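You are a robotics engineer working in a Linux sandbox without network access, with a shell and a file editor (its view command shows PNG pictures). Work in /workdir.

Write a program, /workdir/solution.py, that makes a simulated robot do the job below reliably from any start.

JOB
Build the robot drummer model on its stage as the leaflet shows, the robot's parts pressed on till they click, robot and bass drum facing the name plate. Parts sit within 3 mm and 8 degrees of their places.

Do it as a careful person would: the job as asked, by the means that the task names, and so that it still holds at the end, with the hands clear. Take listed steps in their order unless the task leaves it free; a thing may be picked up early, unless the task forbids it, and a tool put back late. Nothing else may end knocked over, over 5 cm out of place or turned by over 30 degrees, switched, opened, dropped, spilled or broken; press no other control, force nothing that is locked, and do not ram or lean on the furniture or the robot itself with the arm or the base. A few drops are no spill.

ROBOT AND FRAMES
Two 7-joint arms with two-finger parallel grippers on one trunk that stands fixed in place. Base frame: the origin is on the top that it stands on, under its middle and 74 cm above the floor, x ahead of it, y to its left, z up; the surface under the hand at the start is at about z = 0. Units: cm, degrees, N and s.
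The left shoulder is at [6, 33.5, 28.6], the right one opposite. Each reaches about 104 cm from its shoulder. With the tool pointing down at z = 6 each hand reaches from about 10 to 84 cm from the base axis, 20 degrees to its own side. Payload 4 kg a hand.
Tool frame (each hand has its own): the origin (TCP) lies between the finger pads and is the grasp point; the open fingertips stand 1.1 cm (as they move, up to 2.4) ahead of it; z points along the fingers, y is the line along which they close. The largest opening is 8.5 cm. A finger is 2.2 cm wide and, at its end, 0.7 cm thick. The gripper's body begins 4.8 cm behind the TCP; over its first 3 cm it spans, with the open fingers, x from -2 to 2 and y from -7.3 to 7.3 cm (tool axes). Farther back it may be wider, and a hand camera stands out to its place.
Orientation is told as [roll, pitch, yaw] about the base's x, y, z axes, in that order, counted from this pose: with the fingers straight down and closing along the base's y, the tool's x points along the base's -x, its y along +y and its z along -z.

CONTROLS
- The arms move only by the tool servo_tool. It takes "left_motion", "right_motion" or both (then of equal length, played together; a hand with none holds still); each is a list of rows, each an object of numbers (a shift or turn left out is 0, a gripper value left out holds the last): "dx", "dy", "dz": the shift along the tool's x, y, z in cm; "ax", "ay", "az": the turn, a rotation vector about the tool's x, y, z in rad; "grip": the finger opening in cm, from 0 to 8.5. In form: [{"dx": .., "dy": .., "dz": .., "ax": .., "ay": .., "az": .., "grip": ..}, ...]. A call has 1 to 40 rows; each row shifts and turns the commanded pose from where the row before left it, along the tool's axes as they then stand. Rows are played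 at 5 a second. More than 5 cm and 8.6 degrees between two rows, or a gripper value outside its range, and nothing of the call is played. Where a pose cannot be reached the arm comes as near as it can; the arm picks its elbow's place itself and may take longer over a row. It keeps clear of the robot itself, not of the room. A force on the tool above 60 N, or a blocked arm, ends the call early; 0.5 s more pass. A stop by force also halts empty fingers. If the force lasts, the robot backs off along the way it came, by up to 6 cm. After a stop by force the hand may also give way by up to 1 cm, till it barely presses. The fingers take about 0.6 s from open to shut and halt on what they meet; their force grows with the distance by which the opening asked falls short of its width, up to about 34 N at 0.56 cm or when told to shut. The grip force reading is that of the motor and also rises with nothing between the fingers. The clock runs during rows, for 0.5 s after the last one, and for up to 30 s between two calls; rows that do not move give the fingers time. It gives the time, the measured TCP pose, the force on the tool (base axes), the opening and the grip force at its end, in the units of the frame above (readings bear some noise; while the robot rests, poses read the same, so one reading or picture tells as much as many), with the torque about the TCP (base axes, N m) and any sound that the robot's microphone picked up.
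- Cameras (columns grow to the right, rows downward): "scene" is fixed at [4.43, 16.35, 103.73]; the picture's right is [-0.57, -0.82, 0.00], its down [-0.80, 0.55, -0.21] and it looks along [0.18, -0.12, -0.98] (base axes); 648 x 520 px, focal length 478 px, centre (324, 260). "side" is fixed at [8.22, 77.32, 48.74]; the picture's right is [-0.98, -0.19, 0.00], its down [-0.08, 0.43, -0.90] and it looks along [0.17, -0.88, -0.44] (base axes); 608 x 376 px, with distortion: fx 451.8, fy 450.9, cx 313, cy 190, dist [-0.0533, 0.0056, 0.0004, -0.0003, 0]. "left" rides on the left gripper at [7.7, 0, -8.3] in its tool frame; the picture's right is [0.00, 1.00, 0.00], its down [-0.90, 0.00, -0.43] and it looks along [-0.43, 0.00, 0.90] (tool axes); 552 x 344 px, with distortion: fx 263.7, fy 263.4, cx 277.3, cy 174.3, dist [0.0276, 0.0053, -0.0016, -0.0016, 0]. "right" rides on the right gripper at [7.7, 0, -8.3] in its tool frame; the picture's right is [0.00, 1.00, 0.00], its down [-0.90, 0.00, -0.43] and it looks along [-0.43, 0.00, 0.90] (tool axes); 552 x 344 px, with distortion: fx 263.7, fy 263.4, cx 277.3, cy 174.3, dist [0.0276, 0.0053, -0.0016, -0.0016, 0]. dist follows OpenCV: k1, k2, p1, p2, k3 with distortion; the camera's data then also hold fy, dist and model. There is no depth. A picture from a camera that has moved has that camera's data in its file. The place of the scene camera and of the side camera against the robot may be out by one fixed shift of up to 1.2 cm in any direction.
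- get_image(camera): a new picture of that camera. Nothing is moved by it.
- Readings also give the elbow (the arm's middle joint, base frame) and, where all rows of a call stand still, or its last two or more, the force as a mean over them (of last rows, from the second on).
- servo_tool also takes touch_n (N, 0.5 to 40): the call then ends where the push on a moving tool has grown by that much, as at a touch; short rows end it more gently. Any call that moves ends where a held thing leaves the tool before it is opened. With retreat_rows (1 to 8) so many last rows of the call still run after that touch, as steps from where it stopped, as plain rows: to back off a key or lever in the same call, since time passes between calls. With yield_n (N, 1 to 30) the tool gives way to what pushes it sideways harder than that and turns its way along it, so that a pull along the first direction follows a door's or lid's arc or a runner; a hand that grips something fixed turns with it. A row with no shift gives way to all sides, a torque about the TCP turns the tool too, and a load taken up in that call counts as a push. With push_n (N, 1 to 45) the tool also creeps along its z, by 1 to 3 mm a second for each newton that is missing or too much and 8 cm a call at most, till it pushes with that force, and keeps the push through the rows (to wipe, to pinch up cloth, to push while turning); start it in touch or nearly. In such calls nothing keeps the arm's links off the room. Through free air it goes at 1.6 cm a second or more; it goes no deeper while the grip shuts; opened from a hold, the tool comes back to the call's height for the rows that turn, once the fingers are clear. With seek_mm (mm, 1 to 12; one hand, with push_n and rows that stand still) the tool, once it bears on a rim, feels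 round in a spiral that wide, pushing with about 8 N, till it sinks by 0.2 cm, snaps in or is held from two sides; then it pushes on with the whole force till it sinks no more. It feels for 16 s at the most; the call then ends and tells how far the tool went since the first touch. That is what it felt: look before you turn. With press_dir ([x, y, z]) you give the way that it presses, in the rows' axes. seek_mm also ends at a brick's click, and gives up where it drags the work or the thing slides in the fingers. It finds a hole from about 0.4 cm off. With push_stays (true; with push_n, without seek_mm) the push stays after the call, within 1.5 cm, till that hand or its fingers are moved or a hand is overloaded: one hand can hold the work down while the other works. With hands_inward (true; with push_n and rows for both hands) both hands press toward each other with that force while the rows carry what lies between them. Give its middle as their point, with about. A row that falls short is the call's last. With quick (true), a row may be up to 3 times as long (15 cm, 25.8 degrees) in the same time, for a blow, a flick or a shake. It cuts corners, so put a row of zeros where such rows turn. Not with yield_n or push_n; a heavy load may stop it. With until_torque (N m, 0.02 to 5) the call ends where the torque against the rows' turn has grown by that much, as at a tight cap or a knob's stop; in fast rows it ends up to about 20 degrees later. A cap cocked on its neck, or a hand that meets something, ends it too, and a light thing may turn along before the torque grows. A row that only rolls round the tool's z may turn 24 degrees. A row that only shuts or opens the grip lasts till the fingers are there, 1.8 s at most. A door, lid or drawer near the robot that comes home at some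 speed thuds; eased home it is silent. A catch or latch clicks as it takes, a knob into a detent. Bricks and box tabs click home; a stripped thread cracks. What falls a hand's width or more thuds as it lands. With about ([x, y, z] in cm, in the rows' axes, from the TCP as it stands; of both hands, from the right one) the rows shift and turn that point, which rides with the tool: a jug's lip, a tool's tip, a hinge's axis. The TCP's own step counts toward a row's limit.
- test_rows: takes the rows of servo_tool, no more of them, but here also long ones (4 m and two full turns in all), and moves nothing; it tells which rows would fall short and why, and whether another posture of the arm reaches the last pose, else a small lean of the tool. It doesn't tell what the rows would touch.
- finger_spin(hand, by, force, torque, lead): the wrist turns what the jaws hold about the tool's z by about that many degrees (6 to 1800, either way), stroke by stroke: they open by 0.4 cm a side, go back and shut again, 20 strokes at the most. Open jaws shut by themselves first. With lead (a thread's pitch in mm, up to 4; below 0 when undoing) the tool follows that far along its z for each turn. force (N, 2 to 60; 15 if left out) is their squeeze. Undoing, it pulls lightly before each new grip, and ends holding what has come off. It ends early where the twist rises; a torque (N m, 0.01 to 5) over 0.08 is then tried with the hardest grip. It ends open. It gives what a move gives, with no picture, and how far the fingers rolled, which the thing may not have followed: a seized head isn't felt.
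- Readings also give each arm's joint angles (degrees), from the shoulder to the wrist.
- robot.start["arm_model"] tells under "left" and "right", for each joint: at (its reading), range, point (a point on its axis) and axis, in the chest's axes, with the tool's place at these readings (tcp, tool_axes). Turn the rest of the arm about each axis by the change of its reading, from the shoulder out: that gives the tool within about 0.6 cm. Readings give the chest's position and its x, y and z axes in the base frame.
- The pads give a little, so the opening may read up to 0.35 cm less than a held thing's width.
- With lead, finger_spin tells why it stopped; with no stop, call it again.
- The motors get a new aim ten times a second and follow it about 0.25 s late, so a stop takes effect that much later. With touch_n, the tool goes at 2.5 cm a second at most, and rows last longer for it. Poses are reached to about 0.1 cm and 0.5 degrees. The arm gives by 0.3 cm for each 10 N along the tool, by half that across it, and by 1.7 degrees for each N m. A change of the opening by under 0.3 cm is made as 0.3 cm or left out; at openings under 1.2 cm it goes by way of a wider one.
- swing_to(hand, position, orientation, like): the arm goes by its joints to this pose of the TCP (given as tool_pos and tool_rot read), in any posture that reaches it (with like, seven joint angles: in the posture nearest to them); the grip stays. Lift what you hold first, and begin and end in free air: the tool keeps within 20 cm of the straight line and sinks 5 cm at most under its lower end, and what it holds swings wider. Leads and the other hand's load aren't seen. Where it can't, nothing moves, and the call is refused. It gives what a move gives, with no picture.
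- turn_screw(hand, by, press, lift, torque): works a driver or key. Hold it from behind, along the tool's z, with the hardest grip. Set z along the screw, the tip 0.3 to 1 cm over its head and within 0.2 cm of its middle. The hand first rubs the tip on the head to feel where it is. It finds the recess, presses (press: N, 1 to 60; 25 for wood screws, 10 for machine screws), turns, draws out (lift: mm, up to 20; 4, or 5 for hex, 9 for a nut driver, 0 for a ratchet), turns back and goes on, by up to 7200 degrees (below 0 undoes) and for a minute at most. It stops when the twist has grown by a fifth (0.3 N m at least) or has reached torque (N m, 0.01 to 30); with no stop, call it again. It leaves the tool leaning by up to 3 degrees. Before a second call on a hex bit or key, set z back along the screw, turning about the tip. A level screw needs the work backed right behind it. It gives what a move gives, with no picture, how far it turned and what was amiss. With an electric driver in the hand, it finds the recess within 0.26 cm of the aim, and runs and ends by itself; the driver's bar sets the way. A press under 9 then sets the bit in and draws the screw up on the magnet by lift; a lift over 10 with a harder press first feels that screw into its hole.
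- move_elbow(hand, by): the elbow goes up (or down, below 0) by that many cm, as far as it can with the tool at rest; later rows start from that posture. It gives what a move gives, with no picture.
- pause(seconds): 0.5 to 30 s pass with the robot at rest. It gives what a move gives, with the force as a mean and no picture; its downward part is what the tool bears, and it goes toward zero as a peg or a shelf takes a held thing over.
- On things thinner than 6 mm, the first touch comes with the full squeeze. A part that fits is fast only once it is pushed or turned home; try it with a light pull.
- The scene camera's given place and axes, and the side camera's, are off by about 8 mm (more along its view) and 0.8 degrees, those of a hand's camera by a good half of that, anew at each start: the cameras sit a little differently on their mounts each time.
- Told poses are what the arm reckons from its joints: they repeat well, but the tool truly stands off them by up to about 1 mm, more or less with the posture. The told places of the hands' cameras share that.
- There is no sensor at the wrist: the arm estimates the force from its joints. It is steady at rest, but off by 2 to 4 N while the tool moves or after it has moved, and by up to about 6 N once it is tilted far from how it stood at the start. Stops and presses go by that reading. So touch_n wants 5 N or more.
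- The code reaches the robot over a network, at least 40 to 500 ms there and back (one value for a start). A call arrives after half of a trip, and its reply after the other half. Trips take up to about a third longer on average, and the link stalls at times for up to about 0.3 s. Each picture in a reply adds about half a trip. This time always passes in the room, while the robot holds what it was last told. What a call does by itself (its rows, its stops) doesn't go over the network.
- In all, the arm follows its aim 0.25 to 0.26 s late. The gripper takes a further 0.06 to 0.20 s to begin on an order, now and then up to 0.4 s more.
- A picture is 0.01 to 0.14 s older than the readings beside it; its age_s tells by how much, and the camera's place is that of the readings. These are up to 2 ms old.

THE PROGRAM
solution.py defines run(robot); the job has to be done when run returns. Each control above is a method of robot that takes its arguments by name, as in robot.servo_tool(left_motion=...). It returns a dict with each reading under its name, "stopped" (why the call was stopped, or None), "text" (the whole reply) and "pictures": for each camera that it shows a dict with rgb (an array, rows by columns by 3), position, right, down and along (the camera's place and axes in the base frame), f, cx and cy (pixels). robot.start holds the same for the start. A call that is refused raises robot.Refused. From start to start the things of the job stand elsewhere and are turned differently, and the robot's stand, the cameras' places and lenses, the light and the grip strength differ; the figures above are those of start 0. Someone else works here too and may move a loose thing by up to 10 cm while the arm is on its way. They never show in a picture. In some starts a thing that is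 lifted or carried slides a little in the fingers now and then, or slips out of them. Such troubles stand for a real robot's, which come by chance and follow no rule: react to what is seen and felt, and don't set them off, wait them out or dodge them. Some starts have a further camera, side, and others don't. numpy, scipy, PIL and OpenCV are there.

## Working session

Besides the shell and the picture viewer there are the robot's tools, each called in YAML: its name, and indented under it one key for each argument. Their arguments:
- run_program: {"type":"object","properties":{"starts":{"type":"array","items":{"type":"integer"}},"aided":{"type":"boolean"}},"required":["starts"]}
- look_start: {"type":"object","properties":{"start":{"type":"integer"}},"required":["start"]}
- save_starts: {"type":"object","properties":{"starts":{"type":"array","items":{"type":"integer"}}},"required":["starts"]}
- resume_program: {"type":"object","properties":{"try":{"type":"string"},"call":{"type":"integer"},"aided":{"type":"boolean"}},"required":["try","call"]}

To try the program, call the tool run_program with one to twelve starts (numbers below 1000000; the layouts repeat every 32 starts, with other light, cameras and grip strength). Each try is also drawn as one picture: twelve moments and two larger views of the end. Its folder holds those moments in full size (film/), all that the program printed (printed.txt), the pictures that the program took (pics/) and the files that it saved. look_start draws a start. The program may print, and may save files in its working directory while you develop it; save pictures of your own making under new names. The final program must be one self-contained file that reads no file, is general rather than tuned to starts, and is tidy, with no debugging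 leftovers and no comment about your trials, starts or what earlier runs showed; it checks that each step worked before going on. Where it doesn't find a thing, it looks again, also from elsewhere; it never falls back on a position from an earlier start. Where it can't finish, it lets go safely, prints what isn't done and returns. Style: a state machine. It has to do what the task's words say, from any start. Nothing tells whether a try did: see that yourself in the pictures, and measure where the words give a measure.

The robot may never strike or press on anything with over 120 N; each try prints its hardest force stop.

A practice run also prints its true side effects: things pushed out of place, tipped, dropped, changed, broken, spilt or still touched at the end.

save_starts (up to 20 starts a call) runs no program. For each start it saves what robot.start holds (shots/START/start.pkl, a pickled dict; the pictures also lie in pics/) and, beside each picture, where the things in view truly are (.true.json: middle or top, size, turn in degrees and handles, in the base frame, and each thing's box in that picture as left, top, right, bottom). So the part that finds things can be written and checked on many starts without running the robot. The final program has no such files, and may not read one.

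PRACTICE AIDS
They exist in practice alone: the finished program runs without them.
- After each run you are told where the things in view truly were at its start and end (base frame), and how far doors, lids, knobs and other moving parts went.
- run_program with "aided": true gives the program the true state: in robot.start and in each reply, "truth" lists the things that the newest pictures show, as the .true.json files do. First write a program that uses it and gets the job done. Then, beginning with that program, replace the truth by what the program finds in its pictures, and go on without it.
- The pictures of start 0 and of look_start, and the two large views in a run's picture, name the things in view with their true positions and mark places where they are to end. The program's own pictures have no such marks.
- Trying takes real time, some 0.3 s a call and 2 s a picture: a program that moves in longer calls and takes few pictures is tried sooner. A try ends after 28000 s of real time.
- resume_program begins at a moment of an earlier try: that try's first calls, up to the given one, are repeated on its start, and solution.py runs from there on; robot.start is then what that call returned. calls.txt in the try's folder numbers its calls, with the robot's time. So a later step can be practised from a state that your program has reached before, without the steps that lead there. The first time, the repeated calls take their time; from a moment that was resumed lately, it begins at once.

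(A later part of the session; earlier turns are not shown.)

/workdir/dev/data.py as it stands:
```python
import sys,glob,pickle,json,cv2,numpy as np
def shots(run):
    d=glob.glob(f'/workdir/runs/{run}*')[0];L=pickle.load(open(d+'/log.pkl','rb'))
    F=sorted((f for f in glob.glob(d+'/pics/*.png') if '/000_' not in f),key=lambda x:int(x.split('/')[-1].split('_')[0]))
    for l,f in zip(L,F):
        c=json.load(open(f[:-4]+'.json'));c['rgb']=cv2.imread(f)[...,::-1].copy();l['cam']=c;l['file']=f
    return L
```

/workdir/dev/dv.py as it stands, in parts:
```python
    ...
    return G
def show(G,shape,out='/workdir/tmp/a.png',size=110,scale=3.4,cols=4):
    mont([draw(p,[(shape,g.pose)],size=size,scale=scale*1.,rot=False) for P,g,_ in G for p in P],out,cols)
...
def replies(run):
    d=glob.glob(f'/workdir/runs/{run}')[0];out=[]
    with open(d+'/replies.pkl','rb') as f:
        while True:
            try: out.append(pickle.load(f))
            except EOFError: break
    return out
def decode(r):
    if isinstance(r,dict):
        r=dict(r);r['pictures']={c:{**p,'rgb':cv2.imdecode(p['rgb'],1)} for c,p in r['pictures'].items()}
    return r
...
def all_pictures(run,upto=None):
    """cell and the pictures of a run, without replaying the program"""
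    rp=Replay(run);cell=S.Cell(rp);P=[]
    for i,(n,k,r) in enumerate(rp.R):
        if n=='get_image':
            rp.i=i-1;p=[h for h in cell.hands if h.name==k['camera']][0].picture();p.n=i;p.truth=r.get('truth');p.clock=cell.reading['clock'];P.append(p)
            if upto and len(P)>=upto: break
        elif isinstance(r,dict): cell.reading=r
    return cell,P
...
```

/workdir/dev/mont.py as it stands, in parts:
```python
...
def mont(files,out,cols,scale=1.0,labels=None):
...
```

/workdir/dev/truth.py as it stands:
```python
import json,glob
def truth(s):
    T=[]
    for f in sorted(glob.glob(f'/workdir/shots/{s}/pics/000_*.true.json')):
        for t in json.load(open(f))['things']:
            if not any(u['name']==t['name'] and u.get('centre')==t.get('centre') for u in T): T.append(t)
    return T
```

```bash
cd /workdir; wc -l runs/019_start3/log.txt; sed -n 1,150p runs/019_start3/log.txt | cut -c1-210
```

```text
614 runs/019_start3/log.txt
   0 #0 SURVEY  
  74 #42    found [("small cymbal's stand", True)]
  74 #42 FIND legs 
  74 #42 PICK legs 
 108 #44    refine True 0.70 [ 0.03 -0.02  0.01 -0.08 -0.25 -0.16]
 114 #47    grip right at [ 44.74 -30.55   0.93] g [0.   0.   5.02] [ 0.  0. -1.] w 3.60/3.60 tilt 1
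 115 #48 CARRY legs right
 115 #49    load True 0.63 [ 0.01  0.02  0.02  0.21 -0.46  0.26]
 122 #51 LINE_UP legs right
 125 #54    load True 0.57 [-0.02 -0.08  0.01 -0.18  0.73 -0.28]
 125 #54    measure 1 [0.8  0.58] stage [-0.09 -0.08  0.06] [ 0.03 -0.03  1.3   0.81 -0.13 -0.1 ]
 125 #54 SEAT legs right
 130 #56    stop right stopped in row 13 (right hand): the force on the tool changed by as mu [33.42  2.29  7.68] [-0.4  0.   0.5] h 0.11
 130 #57    load True 0.57 [ 0.01 -0.03  0.02  0.23 -0.21  0.09]
 132 #58    push 28 [-0.01  0.   -0.14] snap [-4.5 -6.7 27.4]
 135 #60 CHECK legs right
 135 #61    measure 1 [0.81 0.69] stage [-0.03  0.02  0.03] [ 0.    0.01 -0.    0.02  0.    0.01]
 135 #61 FIND torso right
 135 #61 PICK torso right
 147 #65    refine True 0.65 [-0.    0.03  0.03  0.07  0.15 -0.08]
 152 #68    grip right at [ 43.79 -22.04   0.96] g [0.   0.   3.99] [ 0.  0. -1.] w 2.83/2.85 tilt 0
 154 #69 CARRY torso right
 154 #70    load True 0.54 [-0.03 -0.03 -0.03 -0.02  0.03 -0.94]
 161 #72 LINE_UP torso right
 164 #75    load True 0.52 [-0.1   0.03 -0.    0.13 -0.12 -0.21]
 164 #75    measure 1 [0.73 0.51 0.51] stage [-0.01  0.1   0.  ] [-0.07 -0.11  1.16  0.41  0.18  0.36] [-0.    0.01 -0.   -0.13  0.05  0.11]
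 167 #78    load True 0.52 [ 0.02  0.01 -0.03  0.16 -0.04  0.  ]
 167 #78    measure 1 [0.73 0.51 0.49] stage [ 0.01 -0.01  0.02] [ 0.05  0.04  1.21  0.46 -0.18 -0.25] [-0.    0.02 -0.   -0.26  0.16  0.19]
 167 #78 SEAT torso right
 171 #80    stop right stopped in row 13 (right hand): the force on the tool changed by as mu [33.28  2.35 11.29] [-0.1 -0.2  0.5] h 0.19
 171 #81    load True 0.51 [-0.02  0.01 -0.02 -0.11 -0.05  0.23]
 173 #82    push 28 [-0.03  0.01 -0.13] snap [-4.9 -6.6 29.1]
 177 #84 CHECK torso right
 177 #85    measure 1 [0.74 0.63 0.47] stage [-0.04 -0.01  0.05] [-0.   -0.01  0.01  0.45 -0.22 -0.01] [-0.    0.01 -0.   -0.26  0.18  0.15]
 177 #85 FIND right arm right
 177 #85 PICK right arm right
 187 #88    refine True 0.66 [-0.02 -0.03 -0.04 -0.05 -0.18  0.05]
 192 #91    grip left at [ 30.74 -24.04   0.91] g [ 0.  -2.9  2.7] [ 0.  0. -1.] w 1.20/1.20 tilt 1
 194 #92 CARRY right arm left
 194 #93    load True 0.63 [-0.07  0.06  0.09 -0.04 -1.54  0.4 ]
 203 #96 LINE_UP right arm left
 205 #99    load True 0.61 [ 0.1   0.09 -0.06 -0.14  0.79 -0.18]
 205 #99    measure 1 [0.91 0.62 0.56] stage [ 0.16 -0.01 -0.08] [-0.08  0.09  1.36  0.52 -0.29  0.11] [-0.   -0.    0.01  0.87 -0.14 -0.08]
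 205 #99 SEAT right arm left
 210 #101    stop left stopped in row 13 (left hand): the force on the tool changed by as muc [36.74 -0.57 12.35] [ 0.8 -0.3  1.6] h 0.03
 210 #102    load True 0.59 [ 0.01 -0.01  0.   -0.08  0.05 -0.13]
 212 #103    push 8 [ 0.02  0.   -0.05]  [0.9 0.2 7.4]
 215 #105 CHECK right arm left
 215 #106    measure 1 [0.88 0.56 0.62] stage [-0.    0.03  0.03] [-0.02 -0.04  0.05  3.01 -0.54  0.03] [-0.    0.    0.01  1.09 -0.15 -0.12]
 215 #106 PRESS right arm left
 220 #109    stop left stopped in row 6 (left hand): the force on the tool changed by as much [33.58 -0.85 13.62] [-1.1  0.8  1.7] 
 222 #110    push 28 [ 0.04 -0.06 -0.13] snap [-3.5  4.5 27. ]
 224 #112 CHECK right arm left
 224 #113    measure 1 [0.85 0.54 0.57] stage [ 0.01  0.03 -0.  ] [-0.03 -0.01  0.04  2.63 -0.59  0.03] [-0.   -0.    0.02  1.21 -0.12 -0.11]
 224 #113 FIND left arm left
 224 #113 PICK left arm left
 227 #115    refine True 0.66 [ 0.01  0.   -0.07  0.05 -0.21 -0.01]
 232 #118    grip right at [ 32.61 -38.54   0.03] g [ 0.   -2.49  2.96] [ 0.   -0.17 -0.98] w 1.20/1.20 tilt 10
 234 #119 CARRY left arm right
 234 #120    load True 0.62 [-0.04 -0.05  0.04 -0.66 -0.51  0.23]
 246 #124 LINE_UP left arm right
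 249 #127    load True 0.70 [ 0.   -0.18 -0.01  1.95  0.44  0.06]
 249 #127    measure 1 [0.86 0.69 0.57] stage [-0.15 -0.1   0.1 ] [ 0.04  0.09  1.24  0.64  2.19 -0.73] [-0.01  0.    0.03  1.11 -0.34  0.24]
 249 #127 SEAT left arm right
 253 #129    stop right stopped in row 12 (right hand): the force on the tool changed by as mu [35.63  5.66 12.54] [1.1 0.8 1.8] h 0.07
 253 #130    load True 0.69 [-0.01  0.03  0.   -0.3   0.01  0.02]
 255 #131    push 8 [ 0.03  0.   -0.05]  [1.6 0.5 7.1]
 258 #133 CHECK left arm right
 258 #134    measure 1 [0.86 0.55 0.59] stage [ 0.03  0.   -0.01] [ 0.07 -0.07  0.03  3.22  0.42 -0.12] [-0.01  0.    0.03  1.09 -0.42  0.16]
 258 #134 PRESS left arm right
 263 #137    stop right stopped in row 6 (right hand): the force on the tool changed by as muc [32.98  5.24 13.61] [ 0.7 -0.2  1.5] 
 265 #138    push 28 [-0.02  0.03 -0.17] snap [-3.7 -6.5 28.2]
 267 #140 CHECK left arm right
 267 #141    measure 1 [0.87 0.52 0.53] stage [-0.    0.03 -0.06] [ 0.07 -0.03  0.02  2.84  0.28 -0.26] [-0.01 -0.    0.03  1.28 -0.36  0.19]
 267 #141 FIND head right
 267 #141 PICK head right
 278 #144    refine True 0.69 [ 0.1  -0.05 -0.08  0.04 -1.26 -0.23]
 283 #147    grip left at [ 21.4  -18.92   0.82] g [0.  0.  3.3] [ 0.  0. -1.] w 2.59/2.65 tilt 1
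 284 #148 CARRY head left
 284 #149    load True 0.72 [-0.05 -0.13  0.01 -0.14 -1.02  0.01]
 289 #150 LINE_UP head left
 292 #153    load True 0.70 [-0.01  0.06  0.01 -0.21  0.76  0.18]
 292 #153    measure 1 [0.8  0.71 0.36] stage [ 0.14  0.04 -0.06] [-0.07  0.03  1.14  0.36  0.63  0.14] [-0.01  0.    0.03  1.12 -0.37  0.14]
 292 #153 SEAT head left
 295 #155    stop left stopped in row 6 (left hand): the force on the tool changed by as much [33.31  2.32 15.34] [0.1 1.3 0.6] h 0.76
 296 #156 LINE_UP head left
 298 #159    load True 0.71 [ 0.    0.02 -0.01  0.01 -0.34 -0.18]
 304 #161    measure 2 [0.82 0.72 0.59] stage [-0.05  0.01  0.11] [-0.23  0.02  1.32  0.52 -0.18  0.68] [-0.01  0.01  0.04  1.01 -0.28  0.07]
 307 #164    load True 0.70 [-0.1  -0.    0.07  0.06 -0.56  0.19]
 308 #166    measure 2 [0.8  0.73 0.59] stage [0.01 0.01 0.02] [-0.05 -0.01  1.23  0.15 -0.41  0.12] [-0.01  0.01  0.04  0.97 -0.26  0.13]
 308 #166 SEAT head left
 311 #168    stop left stopped in row 6 (left hand): the force on the tool changed by as much [33.29  2.28 15.31] [-0.2  1.3  1. ] h 0.78
 313 #169 LINE_UP head left
 315 #172    load True 0.70 [-0.09 -0.04  0.02  0.14 -0.55  0.36]
 316 #174    measure 2 [0.8  0.73 0.58] stage [-0.02 -0.01 -0.01] [-0.08 -0.01  1.32  0.31  0.15 -0.02] [-0.01  0.01  0.04  0.89 -0.23  0.08]
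 316 #174 SEAT head left
 320 #176    stop left stopped in row 7 (left hand): the force on the tool changed by as much [33.29  2.17 15.42] [1.  0.3 0.5] h 0.93
 321 #177 LINE_UP head left
 323 #180    load True 0.67 [-0.12  0.02  0.03  0.15 -0.38  0.04]
 324 #182    measure 2 [0.81 0.72 0.56] stage [ 0.   -0.    0.01] [ 0.06  0.    1.21 -0.03 -0.08  0.24] [-0.01  0.01  0.04  0.88 -0.22  0.16]
 324 #182 SEAT head left
 328 #184    stop left stopped in row 8 (left hand): the force on the tool changed by as much [33.31  2.34 15.18] [-0.3  0.6  1.9] h 0.70
 329 #185 LINE_UP head left
 331 #188    load True 0.68 [-0.08 -0.02  0.06  0.16 -0.28  0.21]
 333 #190    measure 2 [0.8  0.71 0.58] stage [-0.01  0.01 -0.01] [ 0.04 -0.05  1.26 -0.1   0.38 -0.26] [-0.02  0.01  0.04  0.92 -0.27  0.19]
 333 #190 SEAT head left
 336 #192    stop left stopped in row 8 (left hand): the force on the tool changed by as much [33.26  2.28 15.19] [0.5 0.5 2.1] h 0.69
 337 #193   !! it does not go onto its peg
 337 #193 RECOVER head left
 341 #197    measure 2 [0.77] stage [-0.01  0.01 -0.04]
 341 #197 CARRY head left
 341 #198    load True 0.71 [-0.14 -0.01  0.16  0.37 -1.01  0.32]
 343 #199 LINE_UP head left
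 345 #202    load True 0.69 [ 0.   -0.02  0.05  0.17  0.12 -0.04]
 347 #204    measure 2 [0.81 0.69 0.56] stage [ 0.01 -0.01  0.05] [-0.18  0.04  1.23  0.1   0.14  0.15] [-0.02  0.01  0.04  0.85 -0.29  0.18]
 350 #207    load True 0.67 [-0.11  0.03  0.05  0.03 -0.59 -0.1 ]
 351 #209    measure 2 [0.81 0.69 0.54] stage [ 0.    0.01 -0.  ] [-0.06  0.07  1.22  0.21  0.17  0.35] [-0.02  0.01  0.04  0.85 -0.25  0.18]
 351 #209 SEAT head left
 354 #211    stop left stopped in row 7 (left hand): the force on the tool changed by as much [33.49  2.19 15.51] [0.3 0.7 1.2] h 0.87
 355 #212 LINE_UP head left
 358 #215    load True 0.67 [-0.1  -0.03  0.04 -0.3  -0.29 -0.07]
 359 #217    measure 2 [0.79 0.69 0.56] stage [-0.   -0.01 -0.01] [ 0.02 -0.03  1.27  0.03  0.18 -0.02] [-0.02  0.01  0.04  0.85 -0.28  0.2 ]
 359 #217 SEAT head left
 362 #219    stop left stopped in row 7 (left hand): the force on the tool changed by as much [33.29  2.45 15.5 ] [-0.2  0.7  1.4] h 0.88
 363 #220 LINE_UP head left
 366 #223    load True 0.69 [-0.08 -0.03  0.05  0.23 -0.47  0.41]
 367 #225    measure 2 [0.8  0.71 0.57] stage [-0.   -0.   -0.01] [ 0.03 -0.03  1.26 -0.1  -0.11 -0.09] [-0.02  0.02  0.04  0.86 -0.27  0.21]
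 367 #225 SEAT head left
 370 #227    stop left stopped in row 6 (left hand): the force on the tool changed by as much [33.15  2.08 15.52] [-0.3  0.3  0.9] h 0.90
 371 #228 LINE_UP head left
 374 #231    load True 0.68 [-0.09 -0.02  0.03  0.19 -0.08  0.32]
 375 #233    measure 2 [0.8  0.7  0.56] stage [-0.01 -0.   -0.  ] [ 0.06 -0.02  1.23 -0.16  0.07 -0.06] [-0.02  0.02  0.04  0.85 -0.27  0.18]
 375 #233 SEAT head left
 378 #235    stop left stopped in row 6 (left hand): the force on the tool changed by as much [33.53  2.36 15.53] [-0.3  2.2  0.5] h 0.93
 379 #236 LINE_UP head left
 381 #239    load True 0.65 [-0.08 -0.01  0.06  0.34 -0.34  0.15]
 383 #241    measure 2 [0.8  0.69 0.55] stage [0.02 0.01 0.01] [ 0.04  0.02  1.18 -0.15 -0.47 -0.27] [-0.02  0.02  0.04  0.82 -0.24  0.18]
 383 #241 SEAT head left
 386 #243    stop left stopped in row 6 (left hand): the force on the tool changed by as much [33.13  2.38 15.52] [-0.2 -0.6  1.6] h 0.89
 387 #244   !! it does not go onto its peg
 387 #244 RECOVER head left
 390 #248    measure 2 [0.76] stage [-0.   -0.01 -0.04]
 390 #248 CARRY head left
 390 #249    load True 0.70 [-0.1  -0.03  0.05 -0.09 -0.47  0.31]
 392 #250 LINE_UP head left
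 395 #253    load True 0.69 [ 0.   -0.    0.03  0.13  0.21  0.02]
 396 #255    measure 2 [0.81 0.71 0.54] stage [-0.01  0.    0.05] [-0.08  0.06  1.28 -0.03  0.38  0.1 ] [-0.02  0.02  0.04  0.84 -0.26  0.17]
 396 #255 SEAT head left
 399 #257    stop left stopped in row 5 (left hand): the force on the tool changed by as much [33.46  2.07 15.53] [0.7 0.4 1.2] h 0.91
 400 #258 LINE_UP head left
```

View /workdir/runs/019_start3/film.png

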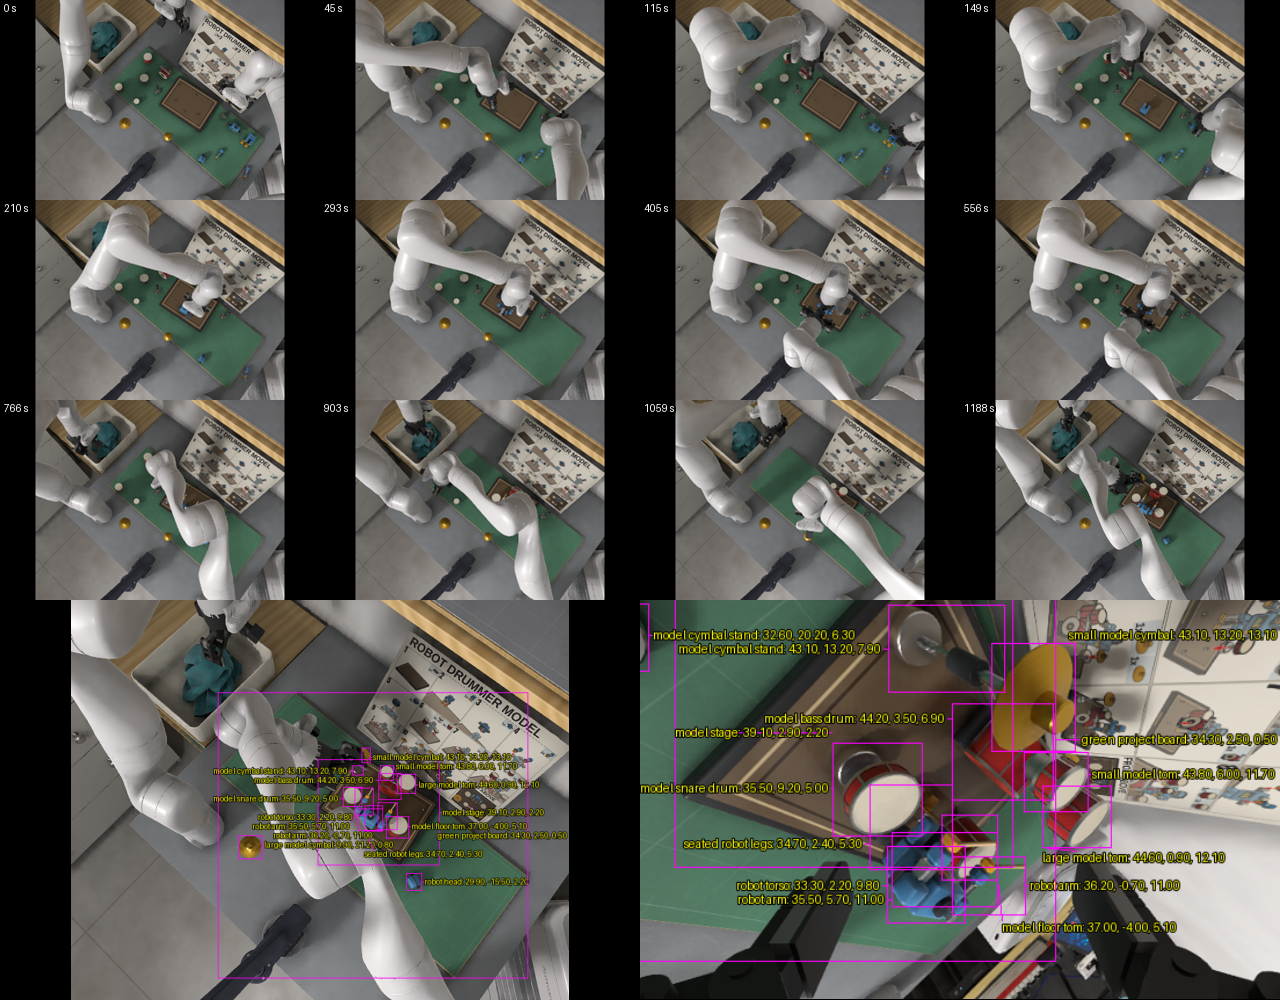

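```bash
cd /workdir; awk '/FIND snare/{f=1} f' runs/019_start3/log.txt | cut -c1-170 | grep -v "load True" | awk 'NR<=28 || (NR>60)' | head -120
```

```text
 635 #491 FIND snare drum left
 635 #491 PICK snare drum left
 649 #496    refine True 0.36 [-0.16  0.2   0.08  2.09  2.46  0.01]
 655 #499    grip right at [33.53 28.54  0.98] g [ 0.15 -0.18  5.03] [-0.17  0.2  -0.97] w 4.39/4.40 tilt 18
 657 #500 CARRY snare drum right
 662 #502 LINE_UP snare drum right
 664 #505    measure 1 [0.7  0.28] stage [-0.05 -0.06  0.07] [-0.4   0.09  1.2   1.6   0.97  0.  ]
 667 #508    measure 1 [0.7 0.3] stage [-0.01  0.   -0.01] [-0.14 -0.04  1.24  0.13 -0.39 -0.  ]
 670 #511    measure 1 [0.71 0.32] stage [-0.   -0.02  0.01] [-0.09 -0.09  1.29 -0.41 -0.78  0.  ]
 672 #514    measure 1 [0.73 0.32] stage [-0.02 -0.01 -0.01] [-0.21 -0.12  1.34 -0.2  -0.21  0.  ]
 672 #514   !! it does not hold still over its peg
 672 #514 RECOVER snare drum right
 674 #517    measure 2 [0.74] stage [ 0.03 -0.01  0.01]
 674 #517 CARRY snare drum right
 676 #519 LINE_UP snare drum right
 679 #522    measure 1 [0.71 0.32] stage [-0.02  0.01  0.  ] [ 0.07 -0.07  1.18 -0.48 -0.38  0.  ]
 679 #522 SEAT snare drum right
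 682 #524    stop right stopped in row 10 (right hand): the force on the tool changed by as mu [35.39  9.7   8.72] [-0.7 -0.7  0.8] h 0.53
 684 #525 LINE_UP snare drum right
 686 #528    no way left [40.77 10.35 10.73] [-0.55 -0.14 -0.82]
 686 #528    no way left [41.8   8.14  9.91] [-0.68  0.14 -0.71]
 686 #528    no way left [44.14 11.18 12.73] [-0.55 -0.14 -0.82]
 686 #528    measure 1 [0.7  0.31] stage [-0.03  0.01 -0.  ] [-0.01 -0.04  1.19 -0.11 -0.01  0.  ]
 686 #528 SEAT snare drum right
 692 #530    stop right stopped in row 10 (right hand): the force on the tool changed by as mu [35.39  9.65  8.73] [-1.1 -0.5  0.6] h 0.52
 693 #531 LINE_UP snare drum right
 695 #534    no way left [40.75 10.22 10.71] [-0.55 -0.13 -0.82]
 695 #534    no way left [41.76  8.    9.9 ] [-0.68  0.15 -0.71]
 738 #566    no way left [41.72  8.08  9.91] [-0.68  0.15 -0.71]
 738 #566    no way left [44.1  11.08 12.73] [-0.55 -0.13 -0.82]
 738 #566    measure 1 [0.7 0.3] stage [-0.05 -0.03  0.01] [ 0.09 -0.03  1.19 -0.49 -1.02  0.  ]
 738 #566 SEAT snare drum right
 744 #568    stop right stopped in row 10 (right hand): the force on the tool changed by as mu [35.62  9.57  8.73] [-0.6 -1.   0.2] h 0.53
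 745 #569 LINE_UP snare drum right
 747 #572    no way left [40.71 10.24 10.75] [-0.55 -0.13 -0.82]
 747 #572    no way left [41.71  8.01  9.94] [-0.68  0.15 -0.71]
 747 #572    no way left [44.09 11.02 12.75] [-0.55 -0.13 -0.82]
 747 #572    measure 1 [0.71 0.32] stage [ 0.    0.04 -0.  ] [ 0.01  0.03  1.21  0.17 -0.14 -0.  ]
 747 #572 SEAT snare drum right
 753 #574    stop right stopped in row 10 (right hand): the force on the tool changed by as mu [35.34  9.89  8.7 ] [-0.4 -0.1  0.8] h 0.52
 754 #575 LINE_UP snare drum right
 756 #578    no way left [40.71 10.55 10.8 ] [-0.55 -0.14 -0.82]
 756 #578    no way left [41.74  8.34  9.98] [-0.68  0.14 -0.71]
 756 #578    no way left [44.08 11.38 12.8 ] [-0.55 -0.14 -0.82]
 756 #578    measure 1 [0.71 0.31] stage [-0.01 -0.03 -0.02] [ 0.17 -0.25  1.33 -0.64 -0.09  0.  ]
 761 #581    no way left [40.76 10.33 10.78] [-0.55 -0.13 -0.82]
 761 #581    no way left [41.78  8.11  9.96] [-0.68  0.15 -0.71]
 761 #581    no way left [44.13 11.13 12.78] [-0.55 -0.13 -0.82]
 761 #581    measure 1 [0.7 0.3] stage [0.   0.02 0.02] [ 0.01 -0.08  1.31  0.14  0.65  0.  ]
 761 #581 SEAT snare drum right
 766 #583    stop right stopped in row 8 (right hand): the force on the tool changed by as muc [35.36  9.16  8.66] [-0.2  0.1  1.5] h 0.73
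 768 #584 LINE_UP snare drum right
 770 #587    no way left [40.77 10.23 10.77] [-0.55 -0.13 -0.82]
 770 #587    no way left [41.79  8.01  9.95] [-0.68  0.15 -0.71]
 770 #587    no way left [44.14 11.04 12.77] [-0.55 -0.13 -0.82]
 770 #587    measure 1 [0.7  0.31] stage [ 0.03 -0.01 -0.02] [-0.07  0.06  1.26  0.02  0.48  0.  ]
 770 #587 SEAT snare drum right
 775 #589    stop right stopped in row 8 (right hand): the force on the tool changed by as muc [35.67  9.45  8.66] [-0.9 -0.2  0.1] h 0.75
 776 #590 LINE_UP snare drum right
 787 #596    measure 2 [0.62 0.26] stage [ 0.03 -0.   -0.06] [-0.02  0.06  1.24 -0.03 -0.12  0.  ]
 787 #596 SEAT snare drum right
 790 #598    stop right stopped in row 8 (right hand): the force on the tool changed by as muc [35.15  9.46  8.65] [-1.2 -0.3  0.5] h 0.71
 792 #599   !! it does not go onto its peg
 792 #599 RECOVER snare drum right
 795 #603    measure 2 [0.69] stage [0.03 0.02 0.03]
 795 #603 CARRY snare drum right
 800 #606 LINE_UP snare drum right
 802 #609    no way left [40.77 10.28 10.71] [-0.55 -0.13 -0.82]
 802 #609    no way left [41.79  8.07  9.9 ] [-0.68  0.15 -0.71]
 802 #609    no way left [40.   11.98 10.71] [-0.47 -0.31 -0.82]
 802 #609    measure 1 [0.68 0.31] stage [-0.04 -0.02  0.04] [-0.05  0.05  1.19  0.45  0.92  0.  ]
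 802 #609 SEAT snare drum right
 809 #611    stop right stopped in row 13 (right hand): the force on the tool changed by as mu [35.58  8.98  7.79] [-1.  -0.8  2.3] h -0.04
 811 #613    push 8 [ 0.    0.02 -0.02]  [-1.8 -1.8  7.3]
 814 #615 CHECK snare drum right
 814 #616    measure 1 [0.73 0.5 ] stage [ 0.02 -0.05 -0.01] [ 0.01  0.03 -0.03  0.81  0.06  0.  ]
 814 #616 FIND floor tom right
 814 #616 PICK floor tom right
 817 #618    refine True 0.50 [ 0.02  0.04  0.05  0.11  0.   -0.  ]
 823 #621    grip left at [43.27 35.04  0.94] g [0.08 0.21 4.05] [-0.09 -0.24 -0.97] w 4.51/4.60 tilt 15
 824 #622 CARRY floor tom left
 836 #626 LINE_UP floor tom left
 838 #627    stop left stopped in row 2 (left hand): the force on the tool changed by as much [37.2  -4.17  8.73] [-0.9  0.8  1.4] h 2.23
 839 #628    stop left stopped in row 3 (left hand): the force on the tool changed by as much [37.16 -4.23  8.72] [-1.   1.2  1.3] h 2.23
 839 #629    measure 1 [0.61 0.34] stage [ 0.12  0.07 -0.17] [-0.17  0.1   0.94  0.1   0.39  0.  ]
 841 #632    measure 1 [0.62 0.32] stage [ 0.01  0.01 -0.01] [-0.06 -0.    1.22  0.04  0.46  0.  ]
 841 #632 SEAT floor tom left
 846 #634    stop left stopped in row 12 (left hand): the force on the tool changed by as muc [37.02 -4.28  7.82] [ 1.3 -1.   3.3] h 0.04
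 848 #636    push 8 [-0.02  0.01 -0.02]  [ 1.5 -1.1  8.3]
 851 #638 CHECK floor tom left
 851 #639    measure 1 [0.66 0.57] stage [0.01 0.01 0.03] [ 0.06  0.05  0.01  0.17 -0.36 -0.  ]
 851 #639 FIND bass drum left
 851 #639 PICK bass drum left
 860 #642    refine True 0.58 [ 0.14 -0.02 -0.03 -0.22 -0.68 -0.02]
 866 #645    grip right at [42.78 22.42  0.75] g [0.   0.   6.17] [ 0.  0. -1.] w 4.00/4.00 tilt 1
 867 #646 CARRY bass drum right
 876 #650 LINE_UP bass drum right
 878 #653    measure 1 [0.52 0.58] stage [-0.16 -0.1   0.01] [ 0.08  0.11  1.18  0.27  0.45 -0.  ]
 881 #656    measure 1 [0.5  0.58] stage [-0.06  0.02 -0.01] [ 0.08  0.05  1.23  0.22 -0.26  0.04]
 881 #656 SEAT bass drum right
 888 #660    push 8 [0.02 0.   0.  ]  [-0.5  1.3  6.8]
 891 #662 CHECK bass drum right
 891 #663    measure 1 [0.66 0.65] stage [ 0.04 -0.01  0.03] [-0.04  0.02 -0.15  0.02  1.08 -0.11]
 891 #663 FIND large tom right
 891 #663 PICK large tom right
 903 #667    refine True 0.41 [ 0.05  0.01  0.08 -0.33 -0.32 -0.  ]
 909 #670    grip right at [21.42 35.72  1.03] g [0.33 0.19 3.72] [-0.22 -0.13 -0.97] w 3.92/4.00 tilt 16
 910 #671 CARRY large tom right
 916 #674 LINE_UP large tom right
 920 #677    measure 1 [0.66 0.37 0.67] stage [-0.01  0.07 -0.03] [ 0.    0.07  1.34  0.25 -2.48 -0.  ] [-0.05  0.04 -0.15  0.24  0.25 -0.25]
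 920 #677 SEAT large tom right
 924 #679    stop right stopped in row 12 (right hand): the force on the tool changed by as mu [44.64  0.41 14.15] [0.9 0.4 0.3] h 0.23
 926 #681    push 8 [ 0.03  0.   -0.04]  [ 0.  -0.7  8.3]
 929 #683 CHECK large tom right
 929 #684    measure 1 [0.68 0.41 0.64] stage [-0.01  0.    0.02] [ 0.06  0.    0.16 -0.02 -0.6   0.  ] [-0.05  0.03 -0.15  0.44  0.38  0.52]
 929 #684 FIND small tom right
 929 #684 PICK small tom right
 934 #686    refine True 0.42 [-0.06 -0.11  0.08 -3.16  0.32  0.01]
 939 #689    grip right at [21.91 23.71  0.93] g [0.   0.   3.47] [ 0.  0. -1.] w 3.00/3.00 tilt 1
 941 #690 CARRY small tom right
```

```bash
cd /workdir; cat > dev/pv.py <<'E'
# usage: pv.py RUN n1 n2 ... [crop=cx,cy,size] : montage of the get_image calls with those numbers
from dv import *
run=sys.argv[1];R=replies(run);ims=[]
for a in sys.argv[2:]:
    n,*c=a.split(':');n=int(n)
    while R[n][0]!='get_image': n+=1
    im=list(decode(R[n][2])['pictures'].values())[0]['rgb'][...,::-1];im=(255*(im/255.)**.7).astype(np.uint8)
    if c:
        x,y,s=map(int,c[0].split(','));im=cv2.resize(cv2.getRectSubPix(im,(int(s*1.6),s),(x,y)),(640,400),interpolation=cv2.INTER_CUBIC)
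    else: im=cv2.resize(im,(640,400),interpolation=cv2.INTER_CUBIC)
    cv2.putText(im,f'{n} {R[n][1]["camera"]}',(5,18),0,.6,(0,255,255),2);ims.append(im)
mont(ims,'/workdir/tmp/a.png',2)
E
cat dev/py dev/mont.py; dev/py dev/pv.py 019_start3 153:276,230,160 161:276,172,160 166:276,172,100 145
```

```text
#!/bin/bash
cd /workdir; OPENBLAS_NUM_THREADS=1 PYTHONPATH=$PYTHONPATH:/workdir/dev exec python3 "$@"
import cv2,sys,numpy as np
def mont(files,out,cols,scale=1.0,labels=None):
    ims=[cv2.imread(f) if isinstance(f,str) else f for f in files]
    h=max(i.shape[0] for i in ims);w=max(i.shape[1] for i in ims)
    rows=(len(ims)+cols-1)//cols
    M=np.zeros((rows*h,cols*w,3),np.uint8)
    for k,i in enumerate(ims):
        i=i.copy()
        if labels: cv2.putText(i,str(labels[k]),(3,14),0,0.5,(0,255,255),1)
        M[k//cols*h:k//cols*h+i.shape[0],k%cols*w:k%cols*w+i.shape[1]]=i
    if scale!=1: M=cv2.resize(M,None,fx=scale,fy=scale,interpolation=cv2.INTER_CUBIC if scale>1 else cv2.INTER_AREA)
    cv2.imwrite(out,M)
if __name__=='__main__':
    mont(sys.argv[4:],sys.argv[1],int(sys.argv[2]),float(sys.argv[3]),[f[-22:] for f in sys.argv[4:]])
```

View /workdir/tmp/a.png

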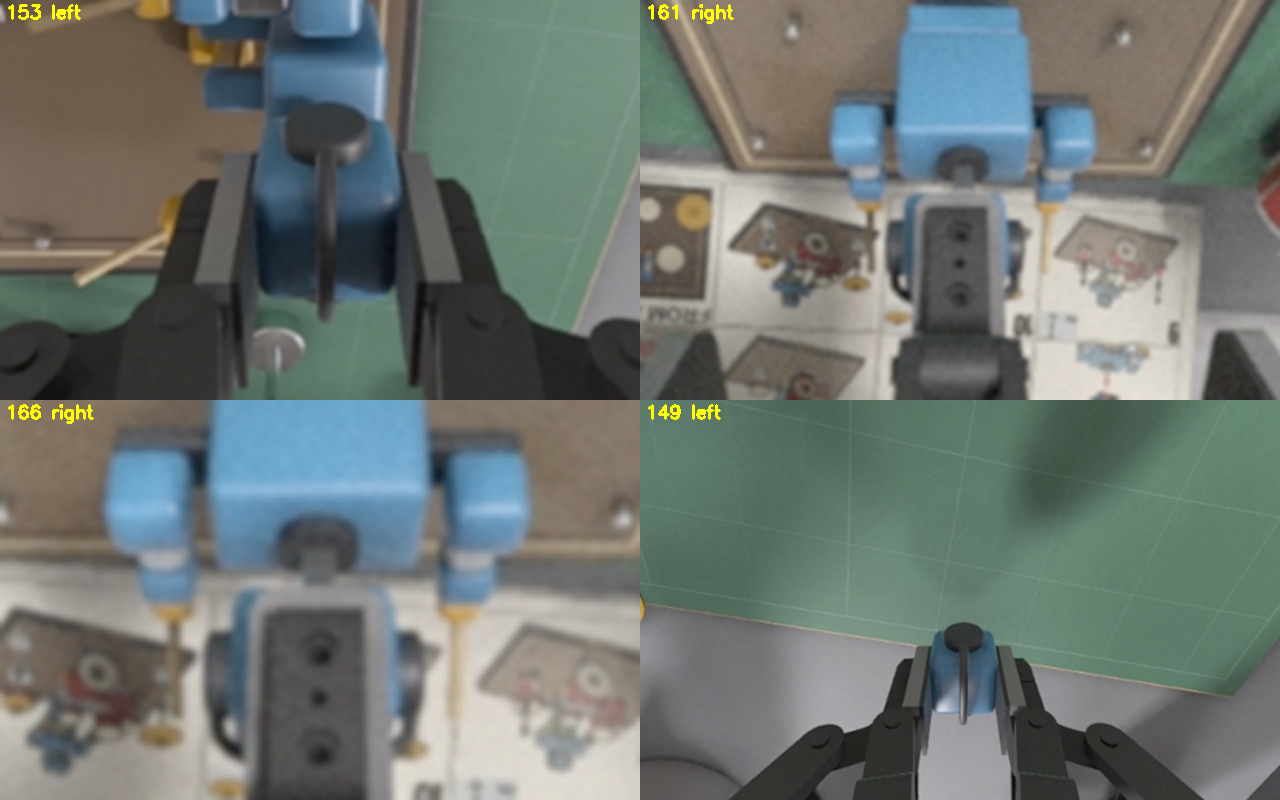

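```bash
cd /workdir; grep -il head runs/*/printed.txt | head -20; grep -i -A8 "head" runs/013_start*/printed.txt | cut -c1-220 | head -60; awk '/FIND head/{f=1} f' runs/019_start0/log.txt | cut -c1-190 | grep -v "no way" | head -30
```

```text
runs/013_start22/printed.txt
runs/019_start0/printed.txt
runs/019_start3/printed.txt
runs/013_start22/printed.txt:robot head moved [0. 0. 0.]
runs/013_start22/printed.txt:robot head 3.81 126.9 108.70966219902039
runs/013_start22/printed.txt-large model cymbal moved [0. 0. 0.]
runs/013_start22/printed.txt-large model cymbal 1.29 226.8 198.3893539905548
runs/013_start22/printed.txt-large model tom no way for the right hand
runs/013_start22/printed.txt-done 292.0 275.61060428619385 1.980150168
 421 #202 FIND head right
 421 #202 PICK head right
 426 #204    refine True 0.65 [-0.   -0.01  0.    0.55  0.13 -0.17]
 432 #207    grip right at [ 27.39 -42.91   0.5 ] g [0.   0.   3.09] [ 0.  0. -1.] w 3.88/3.80 tilt 21
 434 #208 CARRY head right
 434 #209    load True 0.64 [-0.04  0.1   0.03  3.46  3.81  1.48]
 439 #210 LINE_UP head right
 442 #213    load True 0.62 [-0.05  0.08  0.01  1.13  1.41  0.79]
 442 #213    measure 1 [0.73 0.62 0.59] stage [-0.02  0.02 -0.02] [ 0.13 -0.09  1.15  1.91  1.65 -1.33] [-0.02 -0.01 -0.    0.93 -0.35 -0.53]
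 445 #216    load True 0.61 [ 0.    0.04  0.02 -0.66 -0.29 -0.13]
 445 #216    measure 1 [0.72 0.61 0.61] stage [ 0.03 -0.01 -0.  ] [ 0.02  0.03  1.22 -0.47 -0.8  -0.2 ] [-0.01 -0.   -0.01  0.92 -0.34 -0.6 ]
 445 #216 SEAT head right
 449 #218    stop right stopped in row 9 (right hand): the force on the tool changed by as muc [43.46 -2.37 15.35] [ 0.3 -1.4  2.3] h 0.58
 450 #219 LINE_UP head right
 452 #222    load True 0.61 [-0.01  0.02 -0.01 -0.36 -0.07 -0.2 ]
 456 #224    measure 2 [0.69 0.59 0.6 ] stage [-0.09 -0.01 -0.06] [ 0.02  0.06  1.39 -0.61 -0.2   0.56] [-0.01 -0.01 -0.01  1.01 -0.37 -0.55]
 456 #224 SEAT head right
 460 #226    stop right stopped in row 9 (right hand): the force on the tool changed by as muc [43.4  -2.46 15.35] [-0.1 -0.5  2.6] h 0.67
 462 #227 LINE_UP head right
 464 #230    load True 0.59 [-0.03  0.    0.04  0.17  0.35  0.39]
 466 #232    measure 2 [0.7  0.56 0.61] stage [-0.01  0.01  0.01] [ 0.01 -0.03  1.26  0.17  0.03  0.08] [-0.01 -0.01 -0.01  1.   -0.43 -0.58]
 466 #232 SEAT head right
 470 #234    stop right stopped in row 8 (right hand): the force on the tool changed by as muc [43.38 -2.44 15.35] [0.7 0.1 2.4] h 0.68
 471 #235 LINE_UP head right
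 473 #238    load True 0.60 [-0.03  0.06  0.04 -0.12  0.27  0.06]
 475 #240    measure 2 [0.71 0.58 0.6 ] stage [ 0.    0.   -0.01] [ 0.   -0.04  1.28  0.24  0.18  0.04] [-0.02 -0.01 -0.01  1.   -0.49 -0.59]
 475 #240 SEAT head right
 478 #242    stop right stopped in row 6 (right hand): the force on the tool changed by as muc [43.48 -2.27 15.63] [ 0.5 -1.8  0.7] h 0.97
 479 #243 LINE_UP head right
 482 #246    load True 0.60 [-0.03  0.02  0.07  0.    0.17  0.1 ]
```

```bash
cd /workdir; ls runs | tr '\n' ' '; grep -c snap runs/*/printed.txt | grep -v ":0"; ls dev
```

```text
003_start14 004_start14 005_start14 006_start14 007_start14 008_start14 009_start14 010_start13 011_start12 011_start44 011_start76 012_start14 013_start14 013_start22 013_start46 013_start78 014_start14 015_start0 015_start1 015_start11 015_start15 015_start21 015_start23 015_start25 015_start27 015_start3 015_start4 015_start6 015_start7 016_start14 017_start14 018_start0 018_start3 019_start0 019_start3 runs/011_start12/printed.txt:3
runs/011_start44/printed.txt:3
runs/011_start76/printed.txt:3
base0.py
build.sh
cal0.py
cam.py
crop.py
data.py
devlib.py
dv.py
ed.py
fake.py
fake_run.py
kin0.py
lint.py
log.py
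mont.py
ortho.py
pm.py
pv.py
py
rec.py
src
truth.py
```

```bash
cd /workdir; cut -c1-200 runs/011_start12/printed.txt | tail -32;  cut -c1-200 runs/011_start44/printed.txt | tail -12
```

```text
grip 4.8 [44.65, -35.51, 6.55] [-0.1, 0.0, 0.0] F [-0.5, 0.4, -0.2] [-0.61, 0.47, -0.4] w 3.6 [] ['stopped', 'text', 'clock', 'pictures']
hover 10.9 [43.3, -2.4, 9.4] [0.1, 0.0, -0.1] F [-0.8, -0.6, -2.1] None w 3.6 [] ['stopped', 'text', 'clock', 'pictures']
goal [43.1, -2.5, 8.1]
seek10 16.6 [42.95, -2.53, 8.25] [-0.2, -0.2, 0.0] F [-1.8, -0.3, -0.9] [-0.94, -0.6, 5.0] w 3.6 ['the right tool went since the first touch: [-0.39, -0.14, -0.76]', 'stopped in row 3 (right hand): it
push18 18.4 [43.0, -2.54, 8.14] [-0.2, -0.2, 0.0] F [-5.0, -4.6, 18.6] [-4.59, -4.12, 14.68] w 3.6 ['heard: snap'] ['stopped', 'text', 'clock', 'heard', 'pictures']
push28 20.2 [43.01, -2.52, 8.13] [-0.2, -0.3, 0.0] F [-6.4, -6.1, 25.7] [-6.42, -6.98, 26.46] w 3.6 [] ['stopped', 'text', 'clock', 'pictures']
wall 29.829687118530273
grip 31.6 [43.68, -26.99, 5.56] [-0.2, -0.1, -89.6] F [-0.8, 0.0, -1.1] [-0.78, -0.06, -1.46] w 2.81 [] ['stopped', 'text', 'clock', 'pictures']
hover 37.1 [42.93, -2.31, 13.1] [0.0, 0.0, -90.1] F [-1.9, -0.1, -1.3] None w 2.81 [] ['stopped', 'text', 'clock', 'pictures']
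goal [43.1, -2.5, 11.8]
seek10 42.5 [43.09, -2.59, 11.84] [-0.4, 0.1, -90.0] F [-1.2, 0.3, -0.2] [-1.87, -1.12, 5.35] w 2.81 ['the right tool went since the first touch: [0.14, -0.27, -0.76]', 'stopped in row 3 (right hand):
push18 44.3 [43.13, -2.5, 11.73] [-0.5, -0.1, -90.0] F [-4.8, -3.2, 17.6] [-3.92, -2.67, 15.0] w 2.81 ['heard: snap'] ['stopped', 'text', 'clock', 'heard', 'pictures']
push28 46.1 [43.14, -2.49, 11.73] [-0.4, -0.1, -90.0] F [-7.6, -5.8, 29.3] [-7.14, -5.42, 26.89] w 2.81 [] ['stopped', 'text', 'clock', 'pictures']
wall 58.9472930431366
grip 57.2 [28.85, -29.07, 3.49] [-0.3, 0.2, -0.4] F [-0.9, -0.3, -1.4] [-0.89, -0.21, -1.53] w 1.19 [] ['stopped', 'text', 'clock', 'pictures']
hover 62.6 [41.3, -5.5, 13.55] [0.2, 0.0, 0.0] F [-0.7, 0.3, -0.7] None w 1.19 [] ['stopped', 'text', 'clock', 'pictures']
goal [41.2, -5.6, 12.3]
seek10 70.3 [41.14, -6.08, 12.87] [0.2, -0.7, -0.8] F [-1.5, -0.5, -0.4] [-1.9, -1.25, 6.31] w 1.19 ['the right tool went since the first touch: [-0.23, -0.56, -0.6]', 'stopped in row 3 (right hand): 
push18 72.2 [41.14, -6.08, 12.84] [0.5, -1.3, -0.7] F [-5.4, -5.5, 18.0] [-4.94, -4.91, 15.44] w 1.19 [] ['stopped', 'text', 'clock', 'pictures']
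push28 74.0 [41.15, -6.07, 12.83] [0.7, -1.5, -0.7] F [-7.5, -7.9, 26.7] [-7.61, -7.99, 26.44] w 1.19 [] ['stopped', 'text', 'clock', 'pictures']
wall 91.08054614067078
grip 86.0 [28.26, -36.5, 3.82] [-0.3, -0.1, -90.2] F [-1.5, -0.1, -1.9] [-1.56, -0.12, -1.94] w 2.61 [] ['stopped', 'text', 'clock', 'pictures']
hover 91.7 [43.34, -2.65, 15.83] [0.0, 0.3, -89.8] F [-0.7, 0.1, -1.1] None w 2.61 [] ['stopped', 'text', 'clock', 'pictures']
goal [43.1, -2.5, 14.5]
seek10 108.2 [43.28, -3.38, 14.75] [0.8, -0.3, -90.1] F [7.9, 3.6, 6.6] [-1.33, 0.4, 6.12] w 2.61 ['the right tool went since the first touch: [-0.06, -0.76, -0.49]'] ['stopped', 'text', 'clock', 'the
push18 110.0 [43.25, -3.37, 14.35] [0.9, -0.5, -90.2] F [6.2, -0.7, 18.0] [6.91, 0.47, 13.72] w 2.61 ['heard: snap'] ['stopped', 'text', 'clock', 'heard', 'pictures']
push28 111.8 [43.24, -3.36, 14.34] [0.9, -0.4, -90.1] F [4.4, -1.7, 27.8] [4.63, -1.87, 26.51] w 2.61 [] ['stopped', 'text', 'clock', 'pictures']
wall 149.137859582901
goal [41.2, -5.6, 12.3]
seek10 64.2 [41.41, -6.11, 12.92] [0.3, -0.3, 0.2] F [0.4, 0.8, 3.1] [-1.91, -1.0, 10.01] w 1.18 ['the right tool went since the first touch: [0.07, -0.59, -0.59]', 'stopped in row 3 (right hand): it 
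push18 65.9 [41.41, -6.12, 12.89] [0.6, -0.7, 0.2] F [-3.7, -2.0, 17.1] [-3.35, -1.91, 15.9] w 1.18 [] ['stopped', 'text', 'clock', 'pictures']
push28 67.7 [41.43, -6.11, 12.88] [0.8, -0.9, 0.3] F [-6.7, -4.7, 29.5] [-6.21, -4.38, 27.03] w 1.18 [] ['stopped', 'text', 'clock', 'pictures']
wall 89.40905666351318
grip 80.6 [28.38, -36.47, 3.84] [-0.1, -0.4, -89.6] F [-3.1, -0.8, 2.1] [-3.11, -0.31, 2.76] w 2.59 [] ['stopped', 'text', 'clock', 'pictures']
hover 85.8 [43.3, -2.58, 15.81] [0.1, 0.0, -90.1] F [-1.2, -0.5, 1.0] None w 2.59 [] ['stopped', 'text', 'clock', 'pictures']
goal [43.1, -2.5, 14.5]
seek10 103.4 [42.97, -3.03, 14.86] [0.5, -0.1, -90.4] F [1.1, 3.2, 12.0] [-1.47, 0.65, 9.06] w 2.59 ['the right tool went since the first touch: [-0.37, -0.46, -0.5]'] ['stopped', 'text', 'clock', 'th
push18 105.1 [42.98, -3.01, 14.43] [0.4, -0.2, -90.4] F [-1.7, 1.7, 17.6] [-0.58, 2.46, 14.17] w 2.59 ['heard: snap'] ['stopped', 'text', 'clock', 'heard', 'pictures']
push28 106.9 [42.99, -2.98, 14.41] [0.5, -0.2, -90.4] F [-3.7, -1.1, 29.0] [-2.86, -0.5, 26.63] w 2.59 [] ['stopped', 'text', 'clock', 'pictures']
wall 155.4012417793274
```

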